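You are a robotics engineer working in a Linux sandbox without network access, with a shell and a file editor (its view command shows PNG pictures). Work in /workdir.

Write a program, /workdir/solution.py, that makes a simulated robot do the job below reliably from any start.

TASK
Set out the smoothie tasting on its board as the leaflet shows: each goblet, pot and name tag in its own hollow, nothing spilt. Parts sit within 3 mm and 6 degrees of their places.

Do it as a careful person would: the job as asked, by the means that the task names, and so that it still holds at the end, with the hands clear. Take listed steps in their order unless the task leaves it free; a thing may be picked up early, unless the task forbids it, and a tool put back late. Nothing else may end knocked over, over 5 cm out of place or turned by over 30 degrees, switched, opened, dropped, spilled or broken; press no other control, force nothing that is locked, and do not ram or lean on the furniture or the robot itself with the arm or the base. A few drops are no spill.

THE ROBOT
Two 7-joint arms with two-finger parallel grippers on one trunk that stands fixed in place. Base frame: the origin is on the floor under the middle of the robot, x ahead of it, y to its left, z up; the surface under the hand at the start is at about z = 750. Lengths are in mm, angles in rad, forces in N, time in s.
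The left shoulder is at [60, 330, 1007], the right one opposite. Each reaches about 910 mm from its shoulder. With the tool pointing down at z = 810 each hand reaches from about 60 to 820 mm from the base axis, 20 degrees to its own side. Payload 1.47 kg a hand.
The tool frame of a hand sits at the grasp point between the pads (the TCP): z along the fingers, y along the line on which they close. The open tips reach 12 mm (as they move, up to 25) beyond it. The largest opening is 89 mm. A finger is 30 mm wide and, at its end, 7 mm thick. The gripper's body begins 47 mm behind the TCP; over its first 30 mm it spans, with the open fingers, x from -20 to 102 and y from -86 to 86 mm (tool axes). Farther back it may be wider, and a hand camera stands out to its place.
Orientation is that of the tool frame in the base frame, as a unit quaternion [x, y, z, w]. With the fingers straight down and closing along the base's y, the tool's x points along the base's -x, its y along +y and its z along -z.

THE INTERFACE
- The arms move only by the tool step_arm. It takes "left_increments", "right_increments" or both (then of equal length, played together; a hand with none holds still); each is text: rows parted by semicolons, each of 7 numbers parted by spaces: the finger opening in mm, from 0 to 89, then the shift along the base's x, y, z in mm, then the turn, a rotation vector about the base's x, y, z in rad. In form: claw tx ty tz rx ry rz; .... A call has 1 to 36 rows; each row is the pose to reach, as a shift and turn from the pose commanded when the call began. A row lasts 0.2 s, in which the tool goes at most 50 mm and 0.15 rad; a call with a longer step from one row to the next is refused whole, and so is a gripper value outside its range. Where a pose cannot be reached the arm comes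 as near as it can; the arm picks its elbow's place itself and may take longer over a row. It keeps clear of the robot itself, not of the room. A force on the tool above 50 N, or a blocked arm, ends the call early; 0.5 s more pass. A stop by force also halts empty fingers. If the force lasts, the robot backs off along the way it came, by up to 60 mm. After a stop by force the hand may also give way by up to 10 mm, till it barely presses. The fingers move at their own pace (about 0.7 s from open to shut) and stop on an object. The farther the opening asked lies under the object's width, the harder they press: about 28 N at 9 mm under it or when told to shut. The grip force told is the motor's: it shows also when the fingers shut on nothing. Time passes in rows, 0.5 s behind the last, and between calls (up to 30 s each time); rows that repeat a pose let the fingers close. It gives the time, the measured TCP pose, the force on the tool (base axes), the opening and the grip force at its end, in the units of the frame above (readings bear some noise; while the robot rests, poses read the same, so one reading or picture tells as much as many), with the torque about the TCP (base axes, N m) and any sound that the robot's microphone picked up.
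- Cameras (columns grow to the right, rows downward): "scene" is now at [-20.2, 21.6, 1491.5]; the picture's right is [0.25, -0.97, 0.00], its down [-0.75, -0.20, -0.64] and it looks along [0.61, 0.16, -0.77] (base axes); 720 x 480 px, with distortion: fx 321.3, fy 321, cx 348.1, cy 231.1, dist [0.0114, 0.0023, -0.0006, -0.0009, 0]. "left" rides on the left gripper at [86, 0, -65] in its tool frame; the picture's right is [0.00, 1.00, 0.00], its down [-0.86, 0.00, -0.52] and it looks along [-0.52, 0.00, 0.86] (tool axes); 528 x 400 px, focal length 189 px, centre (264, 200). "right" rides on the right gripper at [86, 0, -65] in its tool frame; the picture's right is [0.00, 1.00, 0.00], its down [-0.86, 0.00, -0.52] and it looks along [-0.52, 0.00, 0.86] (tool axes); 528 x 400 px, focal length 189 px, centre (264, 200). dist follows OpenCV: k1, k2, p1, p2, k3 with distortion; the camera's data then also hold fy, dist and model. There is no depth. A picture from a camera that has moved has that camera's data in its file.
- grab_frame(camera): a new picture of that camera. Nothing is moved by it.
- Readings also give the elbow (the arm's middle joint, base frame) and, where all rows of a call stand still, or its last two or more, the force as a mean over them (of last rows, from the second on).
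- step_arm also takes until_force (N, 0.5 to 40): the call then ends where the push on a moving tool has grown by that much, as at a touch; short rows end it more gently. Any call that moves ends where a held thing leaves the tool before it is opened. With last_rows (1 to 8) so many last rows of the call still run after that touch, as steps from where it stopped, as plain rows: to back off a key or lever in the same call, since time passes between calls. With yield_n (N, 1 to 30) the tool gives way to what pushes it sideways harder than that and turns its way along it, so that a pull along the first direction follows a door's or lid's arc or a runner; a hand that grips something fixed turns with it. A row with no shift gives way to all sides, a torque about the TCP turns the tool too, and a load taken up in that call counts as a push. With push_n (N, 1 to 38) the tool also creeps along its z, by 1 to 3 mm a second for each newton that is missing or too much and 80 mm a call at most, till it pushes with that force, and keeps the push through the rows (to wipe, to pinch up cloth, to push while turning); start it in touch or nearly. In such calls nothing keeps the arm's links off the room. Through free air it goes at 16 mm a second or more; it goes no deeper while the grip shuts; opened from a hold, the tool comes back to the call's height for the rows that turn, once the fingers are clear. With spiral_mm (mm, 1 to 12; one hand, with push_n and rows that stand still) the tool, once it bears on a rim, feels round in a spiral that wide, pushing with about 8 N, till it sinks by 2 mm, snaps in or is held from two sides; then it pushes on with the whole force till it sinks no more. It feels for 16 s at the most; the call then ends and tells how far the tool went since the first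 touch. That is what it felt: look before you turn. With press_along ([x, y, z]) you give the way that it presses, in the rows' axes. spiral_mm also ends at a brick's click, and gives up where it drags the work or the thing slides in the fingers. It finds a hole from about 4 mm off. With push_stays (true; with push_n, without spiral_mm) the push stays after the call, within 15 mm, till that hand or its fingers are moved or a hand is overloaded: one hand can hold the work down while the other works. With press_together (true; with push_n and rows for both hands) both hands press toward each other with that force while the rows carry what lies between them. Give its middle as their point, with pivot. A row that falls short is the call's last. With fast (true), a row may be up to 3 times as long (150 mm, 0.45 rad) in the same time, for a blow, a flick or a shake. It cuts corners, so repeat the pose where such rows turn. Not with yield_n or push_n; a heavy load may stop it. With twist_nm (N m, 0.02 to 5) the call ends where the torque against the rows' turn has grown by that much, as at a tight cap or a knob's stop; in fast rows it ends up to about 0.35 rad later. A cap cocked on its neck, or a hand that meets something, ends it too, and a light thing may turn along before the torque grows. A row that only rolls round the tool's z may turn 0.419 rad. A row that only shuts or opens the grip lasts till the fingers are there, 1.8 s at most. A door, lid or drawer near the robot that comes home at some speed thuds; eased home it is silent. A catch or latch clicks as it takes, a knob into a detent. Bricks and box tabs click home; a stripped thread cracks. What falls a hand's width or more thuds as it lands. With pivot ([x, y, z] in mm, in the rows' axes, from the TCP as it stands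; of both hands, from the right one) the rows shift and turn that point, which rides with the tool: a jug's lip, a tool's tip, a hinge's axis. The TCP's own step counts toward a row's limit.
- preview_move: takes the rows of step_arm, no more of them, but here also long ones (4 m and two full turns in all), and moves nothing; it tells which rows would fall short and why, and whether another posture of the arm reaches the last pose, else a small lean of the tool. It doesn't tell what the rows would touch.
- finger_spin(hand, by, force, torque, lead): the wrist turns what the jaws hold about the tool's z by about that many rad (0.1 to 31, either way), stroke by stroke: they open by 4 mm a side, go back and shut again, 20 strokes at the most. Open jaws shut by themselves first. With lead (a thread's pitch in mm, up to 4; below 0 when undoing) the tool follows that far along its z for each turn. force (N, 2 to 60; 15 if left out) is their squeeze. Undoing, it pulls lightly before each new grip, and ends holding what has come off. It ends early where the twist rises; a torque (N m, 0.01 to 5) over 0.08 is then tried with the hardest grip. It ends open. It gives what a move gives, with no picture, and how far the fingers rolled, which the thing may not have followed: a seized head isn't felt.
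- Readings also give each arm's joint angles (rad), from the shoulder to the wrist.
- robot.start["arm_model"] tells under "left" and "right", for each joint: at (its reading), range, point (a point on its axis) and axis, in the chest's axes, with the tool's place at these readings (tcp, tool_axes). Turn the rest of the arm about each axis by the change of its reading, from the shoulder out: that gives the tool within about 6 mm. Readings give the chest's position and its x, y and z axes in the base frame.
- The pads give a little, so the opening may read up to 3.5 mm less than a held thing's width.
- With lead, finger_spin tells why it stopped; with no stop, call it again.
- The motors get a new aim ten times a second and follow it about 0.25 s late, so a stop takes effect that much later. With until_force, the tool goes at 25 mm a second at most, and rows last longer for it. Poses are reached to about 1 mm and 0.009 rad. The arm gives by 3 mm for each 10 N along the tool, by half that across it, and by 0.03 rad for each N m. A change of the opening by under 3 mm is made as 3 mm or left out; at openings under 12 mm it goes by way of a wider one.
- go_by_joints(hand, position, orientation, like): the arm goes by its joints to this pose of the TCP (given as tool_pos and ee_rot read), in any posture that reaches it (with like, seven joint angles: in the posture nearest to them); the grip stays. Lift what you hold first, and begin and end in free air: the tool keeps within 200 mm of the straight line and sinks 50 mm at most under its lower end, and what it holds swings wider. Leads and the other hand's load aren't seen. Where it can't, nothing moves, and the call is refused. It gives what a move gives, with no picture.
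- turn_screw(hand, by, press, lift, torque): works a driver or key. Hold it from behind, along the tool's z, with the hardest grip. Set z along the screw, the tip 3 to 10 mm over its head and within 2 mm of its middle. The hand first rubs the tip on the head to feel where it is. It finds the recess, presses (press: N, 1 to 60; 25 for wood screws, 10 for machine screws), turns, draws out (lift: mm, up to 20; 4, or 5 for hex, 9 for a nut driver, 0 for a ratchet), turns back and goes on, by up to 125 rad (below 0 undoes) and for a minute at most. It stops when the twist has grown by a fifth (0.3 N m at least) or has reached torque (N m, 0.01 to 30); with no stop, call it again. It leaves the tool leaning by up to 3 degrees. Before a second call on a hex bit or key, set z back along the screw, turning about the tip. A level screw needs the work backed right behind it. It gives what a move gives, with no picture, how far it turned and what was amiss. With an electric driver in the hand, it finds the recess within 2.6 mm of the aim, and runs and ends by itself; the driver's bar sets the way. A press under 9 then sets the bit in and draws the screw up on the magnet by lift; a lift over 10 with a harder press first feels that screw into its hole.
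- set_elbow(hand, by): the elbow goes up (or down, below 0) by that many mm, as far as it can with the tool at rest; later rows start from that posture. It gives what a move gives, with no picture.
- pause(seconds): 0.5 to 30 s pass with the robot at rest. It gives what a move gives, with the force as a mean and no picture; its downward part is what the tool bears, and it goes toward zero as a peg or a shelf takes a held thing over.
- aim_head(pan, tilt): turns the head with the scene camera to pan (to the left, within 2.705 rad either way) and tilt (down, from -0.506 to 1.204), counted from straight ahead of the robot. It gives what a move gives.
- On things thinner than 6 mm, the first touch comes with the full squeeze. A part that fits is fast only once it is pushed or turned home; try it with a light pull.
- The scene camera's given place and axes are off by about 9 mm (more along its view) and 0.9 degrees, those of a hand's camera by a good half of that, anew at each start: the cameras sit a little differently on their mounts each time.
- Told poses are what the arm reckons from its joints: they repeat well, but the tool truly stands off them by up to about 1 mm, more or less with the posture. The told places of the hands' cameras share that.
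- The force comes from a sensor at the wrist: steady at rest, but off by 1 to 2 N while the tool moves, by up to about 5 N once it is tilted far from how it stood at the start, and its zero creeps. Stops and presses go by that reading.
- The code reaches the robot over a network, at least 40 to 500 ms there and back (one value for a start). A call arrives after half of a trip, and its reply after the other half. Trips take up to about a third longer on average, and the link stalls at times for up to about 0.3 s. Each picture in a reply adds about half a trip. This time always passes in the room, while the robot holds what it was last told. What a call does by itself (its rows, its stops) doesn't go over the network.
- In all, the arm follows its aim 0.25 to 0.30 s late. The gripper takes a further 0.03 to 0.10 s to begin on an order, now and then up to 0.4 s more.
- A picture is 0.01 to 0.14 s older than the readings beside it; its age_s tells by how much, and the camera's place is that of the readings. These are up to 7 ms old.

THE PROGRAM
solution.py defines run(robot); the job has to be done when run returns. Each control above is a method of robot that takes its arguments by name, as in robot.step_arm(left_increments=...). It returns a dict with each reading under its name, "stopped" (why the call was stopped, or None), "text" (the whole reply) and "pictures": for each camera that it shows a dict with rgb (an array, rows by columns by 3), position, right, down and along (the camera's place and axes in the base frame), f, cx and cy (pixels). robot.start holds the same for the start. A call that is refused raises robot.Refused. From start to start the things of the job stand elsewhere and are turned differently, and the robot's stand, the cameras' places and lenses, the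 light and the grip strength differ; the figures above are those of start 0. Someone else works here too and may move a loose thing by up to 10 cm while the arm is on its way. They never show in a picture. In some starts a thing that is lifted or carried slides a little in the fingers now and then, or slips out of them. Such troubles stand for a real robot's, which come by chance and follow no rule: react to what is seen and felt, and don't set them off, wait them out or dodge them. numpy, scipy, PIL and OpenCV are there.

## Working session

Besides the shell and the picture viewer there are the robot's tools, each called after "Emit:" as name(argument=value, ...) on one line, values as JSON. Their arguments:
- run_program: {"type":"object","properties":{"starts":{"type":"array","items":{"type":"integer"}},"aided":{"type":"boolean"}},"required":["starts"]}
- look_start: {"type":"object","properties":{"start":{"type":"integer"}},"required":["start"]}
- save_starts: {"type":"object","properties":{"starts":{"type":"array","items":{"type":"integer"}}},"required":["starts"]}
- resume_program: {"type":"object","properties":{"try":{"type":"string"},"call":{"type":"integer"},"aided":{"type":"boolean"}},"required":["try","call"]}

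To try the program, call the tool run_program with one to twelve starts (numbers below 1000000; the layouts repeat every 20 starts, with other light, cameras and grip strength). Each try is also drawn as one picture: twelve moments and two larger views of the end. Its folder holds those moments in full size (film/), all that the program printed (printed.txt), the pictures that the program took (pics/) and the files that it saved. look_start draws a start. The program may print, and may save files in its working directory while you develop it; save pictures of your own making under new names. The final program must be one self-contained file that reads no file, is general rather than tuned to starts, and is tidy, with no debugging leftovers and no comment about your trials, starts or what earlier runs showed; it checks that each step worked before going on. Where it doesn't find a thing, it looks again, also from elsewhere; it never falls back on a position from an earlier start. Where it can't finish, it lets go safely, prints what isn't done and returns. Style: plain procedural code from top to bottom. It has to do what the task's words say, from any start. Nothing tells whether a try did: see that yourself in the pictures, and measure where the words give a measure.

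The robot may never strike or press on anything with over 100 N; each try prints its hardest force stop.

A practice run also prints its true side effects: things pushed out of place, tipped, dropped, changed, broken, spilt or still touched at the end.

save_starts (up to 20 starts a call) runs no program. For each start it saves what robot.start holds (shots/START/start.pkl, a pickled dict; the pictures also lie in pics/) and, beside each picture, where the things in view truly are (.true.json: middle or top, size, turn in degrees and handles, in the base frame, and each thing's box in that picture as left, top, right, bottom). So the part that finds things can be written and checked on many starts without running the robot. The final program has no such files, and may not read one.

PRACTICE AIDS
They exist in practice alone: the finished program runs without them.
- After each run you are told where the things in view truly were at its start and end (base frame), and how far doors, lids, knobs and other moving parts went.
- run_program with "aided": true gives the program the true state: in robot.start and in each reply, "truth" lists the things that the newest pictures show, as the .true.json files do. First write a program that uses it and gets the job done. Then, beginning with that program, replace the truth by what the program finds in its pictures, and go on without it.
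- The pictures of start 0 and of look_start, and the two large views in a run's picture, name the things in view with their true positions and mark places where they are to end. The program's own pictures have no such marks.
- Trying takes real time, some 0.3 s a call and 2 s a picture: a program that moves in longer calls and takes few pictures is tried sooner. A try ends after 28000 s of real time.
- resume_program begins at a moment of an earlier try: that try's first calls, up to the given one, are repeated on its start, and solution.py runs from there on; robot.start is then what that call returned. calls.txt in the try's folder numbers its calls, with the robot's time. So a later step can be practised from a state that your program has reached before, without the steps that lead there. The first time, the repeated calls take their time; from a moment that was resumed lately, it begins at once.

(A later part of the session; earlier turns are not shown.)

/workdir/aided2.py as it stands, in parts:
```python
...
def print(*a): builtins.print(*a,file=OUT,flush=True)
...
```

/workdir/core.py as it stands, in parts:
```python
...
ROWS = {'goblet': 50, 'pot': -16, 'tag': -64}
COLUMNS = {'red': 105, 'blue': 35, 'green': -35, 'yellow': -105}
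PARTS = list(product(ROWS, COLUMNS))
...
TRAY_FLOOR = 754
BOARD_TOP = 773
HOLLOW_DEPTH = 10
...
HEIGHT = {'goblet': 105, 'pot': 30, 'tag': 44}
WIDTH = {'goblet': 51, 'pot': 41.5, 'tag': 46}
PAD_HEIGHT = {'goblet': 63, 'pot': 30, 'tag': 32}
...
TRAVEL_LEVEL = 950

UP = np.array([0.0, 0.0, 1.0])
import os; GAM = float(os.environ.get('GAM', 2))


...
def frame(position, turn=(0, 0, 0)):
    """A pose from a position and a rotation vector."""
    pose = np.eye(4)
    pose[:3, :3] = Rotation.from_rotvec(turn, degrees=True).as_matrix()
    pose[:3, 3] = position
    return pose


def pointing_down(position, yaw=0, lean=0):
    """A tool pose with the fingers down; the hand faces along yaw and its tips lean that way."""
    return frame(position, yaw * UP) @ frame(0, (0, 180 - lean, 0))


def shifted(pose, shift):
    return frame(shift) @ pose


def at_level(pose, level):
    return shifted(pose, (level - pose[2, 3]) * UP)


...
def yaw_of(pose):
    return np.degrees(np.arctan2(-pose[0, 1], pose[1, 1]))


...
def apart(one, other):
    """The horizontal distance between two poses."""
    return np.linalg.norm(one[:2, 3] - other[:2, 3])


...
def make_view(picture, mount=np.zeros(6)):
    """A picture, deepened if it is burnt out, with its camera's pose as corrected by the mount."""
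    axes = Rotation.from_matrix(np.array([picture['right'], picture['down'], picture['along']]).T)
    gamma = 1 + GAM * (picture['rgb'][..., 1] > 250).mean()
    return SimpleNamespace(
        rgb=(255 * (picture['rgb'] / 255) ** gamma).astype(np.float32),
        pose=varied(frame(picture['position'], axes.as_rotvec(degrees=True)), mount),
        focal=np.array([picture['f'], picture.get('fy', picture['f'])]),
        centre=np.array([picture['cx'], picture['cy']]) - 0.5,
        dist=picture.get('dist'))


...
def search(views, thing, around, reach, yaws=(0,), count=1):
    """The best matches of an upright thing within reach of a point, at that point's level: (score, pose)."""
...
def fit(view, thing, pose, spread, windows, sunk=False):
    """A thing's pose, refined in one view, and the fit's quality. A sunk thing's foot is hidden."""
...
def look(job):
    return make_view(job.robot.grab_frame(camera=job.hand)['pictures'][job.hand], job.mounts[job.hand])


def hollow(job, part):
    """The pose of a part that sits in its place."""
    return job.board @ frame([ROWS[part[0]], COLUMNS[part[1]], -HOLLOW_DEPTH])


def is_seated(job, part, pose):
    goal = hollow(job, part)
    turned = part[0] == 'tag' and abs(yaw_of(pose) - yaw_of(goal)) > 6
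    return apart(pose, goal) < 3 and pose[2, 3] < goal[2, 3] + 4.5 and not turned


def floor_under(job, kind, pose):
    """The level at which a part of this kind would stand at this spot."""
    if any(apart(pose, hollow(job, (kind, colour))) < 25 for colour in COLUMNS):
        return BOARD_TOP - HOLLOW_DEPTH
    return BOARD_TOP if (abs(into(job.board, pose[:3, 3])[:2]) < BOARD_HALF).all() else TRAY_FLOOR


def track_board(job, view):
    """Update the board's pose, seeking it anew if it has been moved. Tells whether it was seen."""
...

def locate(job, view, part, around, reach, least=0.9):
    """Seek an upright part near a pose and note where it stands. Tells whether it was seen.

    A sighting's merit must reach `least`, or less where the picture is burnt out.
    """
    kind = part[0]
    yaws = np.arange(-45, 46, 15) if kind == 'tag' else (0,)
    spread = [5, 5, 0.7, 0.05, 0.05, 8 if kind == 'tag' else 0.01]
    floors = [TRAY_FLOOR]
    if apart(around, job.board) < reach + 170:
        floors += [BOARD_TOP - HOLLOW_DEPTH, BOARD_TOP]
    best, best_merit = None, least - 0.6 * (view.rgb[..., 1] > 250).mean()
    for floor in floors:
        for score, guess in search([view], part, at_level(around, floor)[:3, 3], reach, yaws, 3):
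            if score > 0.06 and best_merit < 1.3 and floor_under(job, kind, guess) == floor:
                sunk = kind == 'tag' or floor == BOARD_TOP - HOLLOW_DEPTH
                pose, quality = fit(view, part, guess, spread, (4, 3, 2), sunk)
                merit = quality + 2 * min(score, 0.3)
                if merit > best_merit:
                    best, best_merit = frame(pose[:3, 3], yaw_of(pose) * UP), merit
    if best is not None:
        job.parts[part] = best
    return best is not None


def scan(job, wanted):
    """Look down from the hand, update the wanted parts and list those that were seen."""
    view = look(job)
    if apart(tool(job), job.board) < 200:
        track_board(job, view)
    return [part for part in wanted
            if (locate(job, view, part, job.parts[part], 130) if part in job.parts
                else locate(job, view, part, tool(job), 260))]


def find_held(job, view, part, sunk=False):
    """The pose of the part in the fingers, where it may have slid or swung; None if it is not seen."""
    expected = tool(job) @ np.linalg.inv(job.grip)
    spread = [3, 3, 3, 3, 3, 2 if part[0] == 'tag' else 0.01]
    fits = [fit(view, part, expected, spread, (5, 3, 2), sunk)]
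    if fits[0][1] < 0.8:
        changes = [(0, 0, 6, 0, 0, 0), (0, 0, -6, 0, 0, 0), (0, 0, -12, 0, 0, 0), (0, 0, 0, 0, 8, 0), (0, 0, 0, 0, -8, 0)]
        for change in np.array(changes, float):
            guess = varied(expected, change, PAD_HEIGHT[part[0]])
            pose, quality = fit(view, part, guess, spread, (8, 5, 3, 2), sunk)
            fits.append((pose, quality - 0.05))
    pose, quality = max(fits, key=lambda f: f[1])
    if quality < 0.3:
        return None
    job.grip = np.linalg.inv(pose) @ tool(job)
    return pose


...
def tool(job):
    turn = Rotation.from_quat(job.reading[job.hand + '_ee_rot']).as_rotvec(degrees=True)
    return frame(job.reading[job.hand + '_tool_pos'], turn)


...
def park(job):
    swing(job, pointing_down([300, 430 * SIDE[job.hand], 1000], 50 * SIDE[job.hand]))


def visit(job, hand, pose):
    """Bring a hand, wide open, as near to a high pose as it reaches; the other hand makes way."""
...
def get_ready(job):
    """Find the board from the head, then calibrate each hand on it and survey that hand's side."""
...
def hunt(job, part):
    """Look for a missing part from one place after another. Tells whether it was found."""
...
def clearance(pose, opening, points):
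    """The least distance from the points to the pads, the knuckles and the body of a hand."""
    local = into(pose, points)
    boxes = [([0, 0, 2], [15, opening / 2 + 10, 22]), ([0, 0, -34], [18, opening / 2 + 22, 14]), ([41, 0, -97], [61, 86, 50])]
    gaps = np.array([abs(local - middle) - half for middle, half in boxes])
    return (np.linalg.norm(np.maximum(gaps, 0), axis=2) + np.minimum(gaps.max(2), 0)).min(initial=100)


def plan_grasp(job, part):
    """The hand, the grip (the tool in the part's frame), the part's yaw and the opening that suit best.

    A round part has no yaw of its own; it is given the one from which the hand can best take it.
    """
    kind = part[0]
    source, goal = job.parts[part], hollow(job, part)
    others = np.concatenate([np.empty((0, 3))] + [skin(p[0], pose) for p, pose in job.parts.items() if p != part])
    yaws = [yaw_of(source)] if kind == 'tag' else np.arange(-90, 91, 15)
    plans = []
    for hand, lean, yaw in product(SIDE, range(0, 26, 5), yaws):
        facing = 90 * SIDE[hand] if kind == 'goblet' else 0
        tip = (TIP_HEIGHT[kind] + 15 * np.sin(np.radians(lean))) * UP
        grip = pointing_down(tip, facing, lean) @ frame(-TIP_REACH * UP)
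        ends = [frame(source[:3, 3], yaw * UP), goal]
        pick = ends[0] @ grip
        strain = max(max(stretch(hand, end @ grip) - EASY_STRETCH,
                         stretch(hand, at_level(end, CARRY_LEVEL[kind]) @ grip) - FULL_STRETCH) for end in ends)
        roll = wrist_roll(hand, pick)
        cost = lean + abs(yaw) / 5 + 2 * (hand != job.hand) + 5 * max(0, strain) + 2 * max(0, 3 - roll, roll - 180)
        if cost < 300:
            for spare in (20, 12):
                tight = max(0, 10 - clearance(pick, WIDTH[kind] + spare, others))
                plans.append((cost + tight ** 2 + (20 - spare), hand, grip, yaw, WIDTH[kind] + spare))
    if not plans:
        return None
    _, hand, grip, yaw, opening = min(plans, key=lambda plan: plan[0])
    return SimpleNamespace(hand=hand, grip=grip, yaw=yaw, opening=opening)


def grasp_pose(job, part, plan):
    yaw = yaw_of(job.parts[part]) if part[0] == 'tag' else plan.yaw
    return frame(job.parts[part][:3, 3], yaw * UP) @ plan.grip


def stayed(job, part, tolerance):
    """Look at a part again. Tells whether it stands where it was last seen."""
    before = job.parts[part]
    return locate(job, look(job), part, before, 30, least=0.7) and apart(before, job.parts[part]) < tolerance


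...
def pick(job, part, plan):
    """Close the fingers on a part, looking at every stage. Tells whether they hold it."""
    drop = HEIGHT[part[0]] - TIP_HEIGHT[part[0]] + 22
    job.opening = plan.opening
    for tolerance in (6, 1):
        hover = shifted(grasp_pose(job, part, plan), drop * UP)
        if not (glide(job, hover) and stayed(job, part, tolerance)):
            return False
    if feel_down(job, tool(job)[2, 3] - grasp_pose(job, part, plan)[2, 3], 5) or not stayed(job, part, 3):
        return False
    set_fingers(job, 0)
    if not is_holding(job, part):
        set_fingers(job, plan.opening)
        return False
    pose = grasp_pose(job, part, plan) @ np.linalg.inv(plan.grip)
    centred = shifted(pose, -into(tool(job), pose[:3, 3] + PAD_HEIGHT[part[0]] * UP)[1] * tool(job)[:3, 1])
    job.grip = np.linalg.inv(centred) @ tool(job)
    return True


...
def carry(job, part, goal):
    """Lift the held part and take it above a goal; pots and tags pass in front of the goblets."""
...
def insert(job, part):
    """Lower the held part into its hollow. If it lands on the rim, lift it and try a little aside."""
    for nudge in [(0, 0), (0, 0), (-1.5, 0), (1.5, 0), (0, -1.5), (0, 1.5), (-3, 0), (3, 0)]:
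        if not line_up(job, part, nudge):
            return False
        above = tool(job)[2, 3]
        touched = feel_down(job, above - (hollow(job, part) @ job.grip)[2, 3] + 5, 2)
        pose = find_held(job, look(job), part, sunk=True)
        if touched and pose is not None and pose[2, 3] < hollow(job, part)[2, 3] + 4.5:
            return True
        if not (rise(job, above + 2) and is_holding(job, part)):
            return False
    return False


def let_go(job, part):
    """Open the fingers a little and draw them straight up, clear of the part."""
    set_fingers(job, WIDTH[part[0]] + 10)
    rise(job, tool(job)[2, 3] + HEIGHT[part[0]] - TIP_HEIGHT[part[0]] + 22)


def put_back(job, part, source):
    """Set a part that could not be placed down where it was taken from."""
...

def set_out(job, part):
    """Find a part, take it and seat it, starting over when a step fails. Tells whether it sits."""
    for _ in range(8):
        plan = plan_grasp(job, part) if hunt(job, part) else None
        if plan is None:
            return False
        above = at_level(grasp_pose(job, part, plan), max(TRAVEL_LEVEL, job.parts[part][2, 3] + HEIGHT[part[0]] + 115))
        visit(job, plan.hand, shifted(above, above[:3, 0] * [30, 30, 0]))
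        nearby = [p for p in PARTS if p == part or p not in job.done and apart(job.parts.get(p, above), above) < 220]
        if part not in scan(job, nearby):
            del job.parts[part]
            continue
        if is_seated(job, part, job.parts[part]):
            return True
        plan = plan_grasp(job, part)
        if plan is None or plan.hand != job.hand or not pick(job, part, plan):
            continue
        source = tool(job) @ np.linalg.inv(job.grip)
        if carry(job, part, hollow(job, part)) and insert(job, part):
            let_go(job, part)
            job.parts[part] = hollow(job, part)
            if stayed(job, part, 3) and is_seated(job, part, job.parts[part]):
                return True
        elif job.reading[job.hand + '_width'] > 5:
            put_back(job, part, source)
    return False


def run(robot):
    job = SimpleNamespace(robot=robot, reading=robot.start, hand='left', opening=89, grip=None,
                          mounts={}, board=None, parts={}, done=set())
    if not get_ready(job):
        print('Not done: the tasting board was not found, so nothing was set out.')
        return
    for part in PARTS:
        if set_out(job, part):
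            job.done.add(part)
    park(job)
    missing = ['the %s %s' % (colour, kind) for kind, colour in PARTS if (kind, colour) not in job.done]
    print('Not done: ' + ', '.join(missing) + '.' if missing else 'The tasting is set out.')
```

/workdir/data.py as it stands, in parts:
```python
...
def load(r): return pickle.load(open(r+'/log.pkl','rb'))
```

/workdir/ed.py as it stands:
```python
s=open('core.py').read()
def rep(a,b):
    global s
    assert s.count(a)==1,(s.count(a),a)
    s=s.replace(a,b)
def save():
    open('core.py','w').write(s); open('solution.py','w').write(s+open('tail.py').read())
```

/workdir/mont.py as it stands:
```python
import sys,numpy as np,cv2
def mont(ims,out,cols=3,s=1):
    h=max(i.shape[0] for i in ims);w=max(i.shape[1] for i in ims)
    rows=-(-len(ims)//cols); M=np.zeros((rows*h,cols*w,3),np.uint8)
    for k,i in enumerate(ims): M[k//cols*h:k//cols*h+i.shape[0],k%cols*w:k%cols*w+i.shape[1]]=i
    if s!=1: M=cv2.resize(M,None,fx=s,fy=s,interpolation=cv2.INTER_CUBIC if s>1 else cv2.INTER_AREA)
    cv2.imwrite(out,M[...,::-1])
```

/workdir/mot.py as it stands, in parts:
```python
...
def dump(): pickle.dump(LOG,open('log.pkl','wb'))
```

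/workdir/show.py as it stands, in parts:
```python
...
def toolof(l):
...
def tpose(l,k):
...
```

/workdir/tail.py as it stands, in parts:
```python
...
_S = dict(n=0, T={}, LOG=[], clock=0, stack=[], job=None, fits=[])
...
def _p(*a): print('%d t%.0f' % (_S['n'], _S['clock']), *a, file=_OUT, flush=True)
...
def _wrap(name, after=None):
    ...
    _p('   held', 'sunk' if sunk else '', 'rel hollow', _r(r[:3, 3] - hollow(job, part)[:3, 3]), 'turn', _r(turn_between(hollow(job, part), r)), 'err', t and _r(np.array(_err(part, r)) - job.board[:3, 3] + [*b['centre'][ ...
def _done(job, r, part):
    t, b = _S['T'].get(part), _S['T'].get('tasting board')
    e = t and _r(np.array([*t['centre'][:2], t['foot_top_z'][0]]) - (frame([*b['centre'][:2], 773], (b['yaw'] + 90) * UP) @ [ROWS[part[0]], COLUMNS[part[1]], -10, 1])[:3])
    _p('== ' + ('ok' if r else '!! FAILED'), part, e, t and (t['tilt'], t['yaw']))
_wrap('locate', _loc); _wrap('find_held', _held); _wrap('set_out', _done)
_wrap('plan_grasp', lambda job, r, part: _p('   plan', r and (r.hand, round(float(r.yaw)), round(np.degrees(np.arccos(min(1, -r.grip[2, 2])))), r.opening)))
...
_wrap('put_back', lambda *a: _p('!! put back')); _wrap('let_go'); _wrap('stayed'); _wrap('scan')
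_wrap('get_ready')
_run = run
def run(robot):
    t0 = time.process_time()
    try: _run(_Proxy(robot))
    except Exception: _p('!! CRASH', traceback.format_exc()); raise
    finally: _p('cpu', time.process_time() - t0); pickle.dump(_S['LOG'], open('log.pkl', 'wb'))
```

View /workdir/pics/b.png

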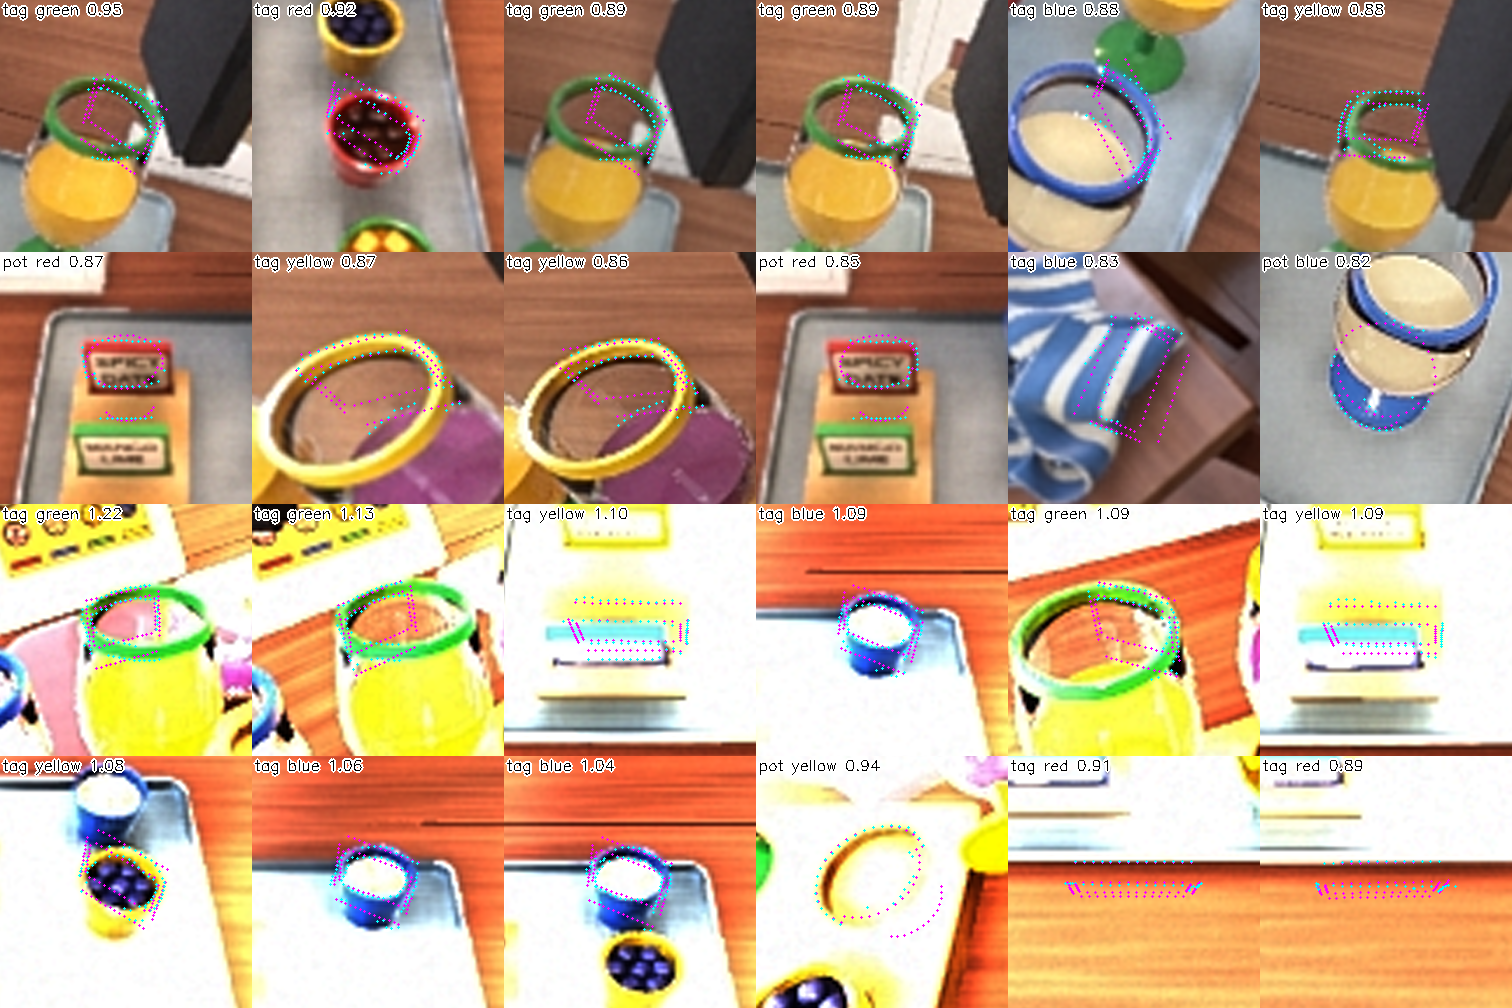

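```bash
cd /workdir; python3 - <<'E'
from ed import *
import ed
a=ed.s.index("def locate(job"); b=ed.s.index("def scan(job")
ed.s=ed.s[:a]+'''def has_double(job, view, part, pose):
    """Tells whether another part of the same colour lies on the line of sight to this pose."""
    eye = view.pose[:3, 3]
    sight = pose[:3, 3] + HEIGHT[part[0]] * UP - eye
    for (kind, colour), where in job.parts.items():
        if colour == part[1] and kind != part[0]:
            axis = where[:3, 3] + np.linspace(0, HEIGHT[kind], 6)[:, None] * UP - eye
            if np.linalg.norm(np.cross(axis, sight), axis=1).min() < 28 * np.linalg.norm(sight):
                return True
    return False


def best_sighting(job, view, part, around, reach):
    """The likeliest place of an upright part within reach of a pose: (merit, pose)."""
    kind = part[0]
    yaws = np.arange(-45, 46, 15) if kind == 'tag' else (0,)
    spread = [5, 5, 0.7, 0.05, 0.05, 8 if kind == 'tag' else 0.01]
    floors = [TRAY_FLOOR]
    if apart(around, job.board) < reach + 170:
        floors += [BOARD_TOP - HOLLOW_DEPTH, BOARD_TOP]
    best, best_merit = None, 0
    for floor in floors:
        for score, guess in search([view], part, at_level(around, floor)[:3, 3], reach, yaws, 5):
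            if score > 0.05 and best_merit < 1.35 and floor_under(job, kind, guess) == floor:
                sunk = kind == 'tag' or floor == BOARD_TOP - HOLLOW_DEPTH
                pose, quality = fit(view, part, guess, spread, (4, 3, 2), sunk)
                merit = quality + 2 * min(score, 0.3) - 0.3 * has_double(job, view, part, pose)
                if merit > best_merit:
                    best, best_merit = frame(pose[:3, 3], yaw_of(pose) * UP), merit
    return best_merit, best


def locate(job, view, part, around, reach, least=0.95):
    """Note where a part stands if a sighting of it has enough merit. Tells whether one has."""
    merit, pose = best_sighting(job, view, part, around, reach)
    if merit > least:
        job.parts[part] = pose
    return merit > least


'''+ed.s[b:]
rep("import os; GAM = float(os.environ.get('GAM', 2))\n","")
rep("GAM * (picture","5 * (picture")
save()
E
cat > rp.py <<'E'
import pickle,sys,glob,numpy as np,collections
from multiprocessing import Pool
import core as C
from types import SimpleNamespace as NS
from show import toolof,tpose
def one(f):
    out=[]; run=f.split('/')[1]
    for l in pickle.load(open(f,'rb')):
        top=l['stack'][-1] if l['stack'] else ''
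        if l['hand']=='scene' or l['mount'] is None or top not in('scan','stayed'): continue
        if run=='012_start11' and l['n']>300: continue
        v=C.make_view(l['pic'],l['mount']); job=NS(board=l['board'],parts=dict(l['parts']),done=set())
        if 'survey' in l['stack']:
            if l['n']>30: continue
            for k in C.PARTS:
                if k in job.parts: continue
                m,p=C.best_sighting(job,v,k,toolof(l),260)
                if k in l['truth']:
                    tp=tpose(l,k); out.append((run,l['n'],k,'survey' if C.apart(tp,toolof(l))<240 else 'far',m,C.apart(p,tp) if m else 999))
                if m>.95: job.parts[k]=p
            continue
        k=l['part']; tp=tpose(l,k)
        for o in job.parts:
            if o in l['truth'] and C.apart(job.parts[o],tpose(l,o))>20 and run=='012_start11': job.parts[o]=tpose(l,o)
        if C.apart(tp,toolof(l))>150: continue
        mode='scan' if top=='scan' else 'after' if 'pick' not in l['stack'] else 'down' if toolof(l)[2,3]-tp[2,3]<C.PAD_HEIGHT[k[0]]+20 else 'hover'
        m,p=C.best_sighting(job,v,k,job.parts[k],130 if top=='scan' else 30)
        out.append((run,l['n'],k,mode,m,C.apart(p,tp) if m else 999))
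    return out
if __name__=='__main__':
    fs=sorted(sum([glob.glob(f'runs/{a}/log.pkl') for a in sys.argv[1:]],[]))
    with Pool(2) as p: R=sum(p.map(one,fs,1),[])
    pickle.dump(R,open('rp.pkl','wb'))
    for burnt in (0,1):
      for kind in C.ROWS:
        for mode in ('survey','far','scan','hover','down','after'):
            X=[r for r in R if r[2][0]==kind and r[3]==mode and (r[0]=='012_start11')==burnt]
            if not X: continue
            T=sorted([r for r in X if r[5]<7],key=lambda r:r[4]); F=sorted([r for r in X if r[5]>=7],key=lambda r:-r[4])
            fm=lambda r:'%.2f %s %s:%d e%.0f;'%(r[4],r[2][1],r[0][9:],r[1],r[5])
            print(kind,mode,len(T),*map(fm,T[:2]),T and np.round(np.percentile([r[4] for r in T],[10,50]),2),T and 'emax %.1f'%max(r[5] for r in T),'| F',len(F),*map(fm,F[:2]))
E
export OMP_NUM_THREADS=1 OPENBLAS_NUM_THREADS=1; time python3 rp.py '011*' '012*'
```

```text
goblet survey 52 1.05 green 118:24 e1; 1.24 yellow 119:24 e1; [1.27 1.42] emax 2.5 | F 0
goblet far 0 [] [] | F 52 0.64 red 112:13 e663; 0.61 red 16:13 e663;
goblet scan 52 1.26 blue 119:47 e1; 1.27 blue 118:51 e0; [1.3  1.39] emax 2.3 | F 0
goblet hover 104 1.19 yellow 119:93 e1; 1.21 yellow 119:95 e1; [1.28 1.4 ] emax 2.5 | F 0
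goblet down 52 0.78 red 104:32 e1; 0.81 red 106:32 e2; [0.99 1.21] emax 3.1 | F 0
goblet after 52 0.99 yellow 119:112 e1; 1.07 yellow 118:112 e1; [1.15 1.38] emax 2.2 | F 0
pot survey 52 1.03 blue 106:13 e1; 1.07 blue 1:13 e1; [1.18 1.32] emax 3.5 | F 0
pot far 0 [] [] | F 1 0.29 red 1:24 e649;
pot scan 59 1.14 yellow 106:189 e1; 1.15 green 16:178 e1; [1.2  1.33] emax 3.1 | F 0
pot hover 105 1.24 blue 109:141 e1; 1.27 blue 109:139 e1; [1.41 1.52] emax 2.5 | F 0
pot down 52 1.22 blue 16:161 e2; 1.24 blue 106:147 e1; [1.38 1.49] emax 2.2 | F 0
pot after 52 0.95 blue 16:174 e1; 0.99 blue 106:162 e1; [1.18 1.35] emax 2.4 | F 0
tag survey 52 1.00 blue 106:13 e2; 1.07 yellow 106:13 e1; [1.17 1.44] emax 3.2 | F 0
tag scan 52 1.06 blue 106:241 e1; 1.15 yellow 106:285 e1; [1.37 1.55] emax 2.4 | F 0
tag hover 104 1.38 yellow 106:287 e1; 1.41 yellow 109:279 e1; [1.48 1.56] emax 2.5 | F 0
tag down 52 1.37 yellow 16:295 e1; 1.43 yellow 106:291 e1; [1.5  1.57] emax 2.2 | F 0
tag after 52 1.05 yellow 106:302 e1; 1.07 yellow 109:296 e2; [1.13 1.26] emax 2.4 | F 0
goblet survey 4 1.31 green 11:24 e0; 1.32 blue 11:24 e0; [1.31 1.36] emax 1.0 | F 0
goblet far 0 [] [] | F 4 0.76 red 11:13 e665; 0.75 yellow 11:13 e661;
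goblet scan 4 1.26 green 11:74 e1; 1.28 blue 11:51 e1; [1.27 1.29] emax 1.0 | F 0
goblet hover 8 1.33 yellow 11:99 e1; 1.33 yellow 11:97 e1; [1.33 1.39] emax 1.0 | F 0
goblet down 4 1.12 yellow 11:101 e1; 1.16 green 11:80 e0; [1.13 1.22] emax 1.1 | F 0
goblet after 4 1.12 yellow 11:116 e1; 1.39 green 11:91 e1; [1.2 1.4] emax 1.0 | F 0
pot survey 4 0.83 red 11:13 e1; 1.11 green 11:13 e1; [0.91 1.33] emax 1.4 | F 0
pot far 0 [] [] | F 2 0.36 red 11:24 e726; 0.26 green 11:24 e614;
pot scan 11 0.73 blue 11:178 e1; 0.98 blue 11:158 e1; [0.98 1.06] emax 1.5 | F 0
pot hover 6 1.32 yellow 11:213 e0; 1.36 yellow 11:211 e0; [1.34 1.45] emax 1.3 | F 0
pot down 3 1.27 yellow 11:215 e1; 1.46 red 11:133 e1; [1.31 1.46] emax 1.2 | F 0
pot after 3 0.81 yellow 11:230 e0; 0.90 red 11:150 e1; [0.83 0.9 ] emax 1.2 | F 0
tag survey 2 1.27 red 11:13 e0; 1.49 yellow 11:13 e0; [1.29 1.38] emax 0.4 | F 2 0.62 blue 11:13 e214; 0.40 green 11:13 e25;
tag far 0 [] [] | F 1 0.44 green 11:24 e493;
tag scan 2 1.13 blue 11:255 e3; 1.57 red 11:234 e1; [1.17 1.35] emax 2.6 | F 0
tag hover 2 1.55 red 11:236 e1; 1.57 red 11:238 e1; [1.55 1.56] emax 0.6 | F 0
tag down 1 1.57 red 11:240 e1; [1.57 1.57] emax 0.6 | F 0
tag after 1 1.23 red 11:251 e1; [1.23 1.23] emax 0.6 | F 0
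real	0m38.556s
user	1m12.608s
sys	0m3.009s
```

```bash
cd /workdir; python3 - <<'E'
from ed import *
rep('''    return apart(pose, goal) < 3 and pose[2, 3] < goal[2, 3] + 4.5 and not turned
''','''    return apart(pose, goal) < 4 and pose[2, 3] < goal[2, 3] + 4.5 and not turned
''')
rep('''def locate(job, view, part, around, reach, least=0.95):''','''def locate(job, view, part, around, reach, least=FIRM_MERIT):''')
rep('''UP = np.array([0.0, 0.0, 1.0])
''','''# The merit that a sighting needs: in the open, and where the part is expected and partly hidden.
FIRM_MERIT, FAIR_MERIT = 0.95, 0.65

UP = np.array([0.0, 0.0, 1.0])
''')
rep('''    if quality < 0.3:
        return None
    job.grip = np.linalg.inv(pose) @ tool(job)
    return pose
''','''    return pose if quality > 0.3 else None
''')
rep('''                tight = max(0, 10 - clearance(pick, WIDTH[kind] + spare, others))
                plans.append((cost + tight ** 2 + (20 - spare), hand, grip, yaw, WIDTH[kind] + spare))
''','''                gap = clearance(pick, WIDTH[kind] + spare, others)
                if gap > -2:
                    plans.append((cost + max(0, 10 - gap) ** 2 + (20 - spare), hand, grip, yaw, WIDTH[kind] + spare))
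''')
rep('''def stayed(job, part, tolerance):''','''def stayed(job, part, tolerance, least):''')
rep('''before, 30, least=0.7)''','''before, 30, least)''')
rep('''stayed(job, part, tolerance)):''','''stayed(job, part, tolerance, FIRM_MERIT)):''')
rep('''    if feel_down(job, tool(job)[2, 3] - grasp_pose(job, part, plan)[2, 3], 5) or not stayed(job, part, 3):
        return False
''','''    touched = feel_down(job, tool(job)[2, 3] - grasp_pose(job, part, plan)[2, 3], 5)
    if touched or not stayed(job, part, 3.5, FAIR_MERIT):
        return False
''')
rep('''            return False
        goal = hollow(job, part) @ frame([*nudge''','''            return False
        job.grip = np.linalg.inv(pose) @ tool(job)
        goal = hollow(job, part) @ frame([*nudge''')
rep('''        above = tool(job)[2, 3]
        touched = feel_down(job, above - (hollow(job, part) @ job.grip)[2, 3] + 5, 2)
        pose = find_held(job, look(job), part, sunk=True)
        if touched and pose is not None and pose[2, 3] < hollow(job, part)[2, 3] + 4.5:
            return True
''','''        above, home = tool(job)[2, 3], (hollow(job, part) @ job.grip)[2, 3]
        if feel_down(job, above - home + 5, 2) and tool(job)[2, 3] < home + 3:
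            pose = find_held(job, look(job), part, sunk=True)
            if pose is None or pose[2, 3] < hollow(job, part)[2, 3] + 5:
                return True
''')
import ed
a=ed.s.index("def set_out(job")
ed.s=ed.s[:a]+'''def set_out(job, part):
    """Find a part, take it and seat it, starting over when a step fails."""
    for _ in range(6):
        plan = part not in job.done and hunt(job, part) and plan_grasp(job, part)
        if not plan:
            return
        above = at_level(grasp_pose(job, part, plan), max(TRAVEL_LEVEL, job.parts[part][2, 3] + HEIGHT[part[0]] + 115))
        visit(job, plan.hand, shifted(above, above[:3, 0] * [30, 30, 0]))
        nearby = [p for p in PARTS if p == part or p not in job.done and apart(job.parts.get(p, above), above) < 220]
        if part not in scan(job, nearby):
            del job.parts[part]
            continue
        if is_seated(job, part, job.parts[part]):
            job.done.add(part)
            return
        plan = plan_grasp(job, part)
        if plan is None or plan.hand != job.hand or not pick(job, part, plan):
            continue
        source = tool(job) @ np.linalg.inv(job.grip)
        if carry(job, part, hollow(job, part)) and insert(job, part):
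            let_go(job, part)
            job.parts[part] = hollow(job, part)
            if stayed(job, part, 4, FAIR_MERIT) and is_seated(job, part, job.parts[part]):
                job.done.add(part)
        elif job.reading[job.hand + '_width'] > 5:
            put_back(job, part, source)


def inspect(job):
    """Look over the whole board; a part that is not seen in its hollow no longer counts as done."""
    visit(job, job.hand, pointing_down(job.board[:3, 3] + [-40, 0, 200], 0, 15))
    view = look(job)
    track_board(job, view)
    for part in list(job.done):
        job.parts[part] = hollow(job, part)
        if not (locate(job, view, part, job.parts[part], 12, FAIR_MERIT) and is_seated(job, part, job.parts[part])):
            job.done.remove(part)


def run(robot):
    job = SimpleNamespace(robot=robot, reading=robot.start, hand='left', opening=89, grip=None,
                          mounts={}, board=None, parts={}, done=set())
    if not get_ready(job):
        print('Not done: the tasting board was not found, so nothing was set out.')
        return
    for kind in ROWS:
        for colour in 2 * list(COLUMNS):  # a part that is hemmed in gets its turn after its neighbours
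            set_out(job, (kind, colour))
    inspect(job)
    for part in PARTS:
        set_out(job, part)
    park(job)
    missing = ['the %s %s' % (colour, kind) for kind, colour in PARTS if (kind, colour) not in job.done]
    print('Not done: ' + ', '.join(missing) + '.' if missing else 'The tasting is set out.')
'''
save()
t=open('tail.py').read()
t=t.replace("""def _done(job, r, part):
""","""def _done(job, r, part):
    r = part in job.done
    if r and part in _S.setdefault('told', set()): return
    if r: _S['told'].add(part)
""")
t=t.replace("_wrap('get_ready')","""_wrap('get_ready')
def _insp(job, r):
    _S['told'] = set(job.done); _p('   inspect' if len(job.done) == 12 else '!! inspect', [p for p in PARTS if p not in job.done], [round(apart(job.parts[p], hollow(job, p)), 1) for p in job.done])
_wrap('inspect', _insp)
_bs = best_sighting
def best_sighting(*a):
    r = _bs(*a); _S['fits'] = [round(float(r[0]), 2)]; return r
_fd = feel_down
def feel_down(job, d, s):
    z = tool(job)[2, 3]; r = _fd(job, d, s)
    if 'insert' in _S['stack']:
        left = tool(job)[2, 3] - (z - d + 5); _p('  ' if r and left < 3 else '!!', 'touch', r, 'above home %.1f' % left, job.reading[job.hand + '_force'])
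    return r""")
open('tail.py','w').write(t); save()
E
python3 -c "import core"; grep -n "def visit" -A12 core.py
```

```text
513:def visit(job, hand, pose):
514-    """Bring a hand, wide open, as near to a high pose as it reaches; the other hand makes way."""
515-    if hand != job.hand:
516-        park(job)
517-        job.hand = hand
518-    rise(job, TRAVEL_LEVEL)
519-    job.opening = 89
520-    swing(job, within_reach(hand, pose))
521-    if job.reading[hand + '_width'] < 85:
522-        set_fingers(job, 89)
523-
524-
525-# ---------------------------------------------------------------- getting ready
```

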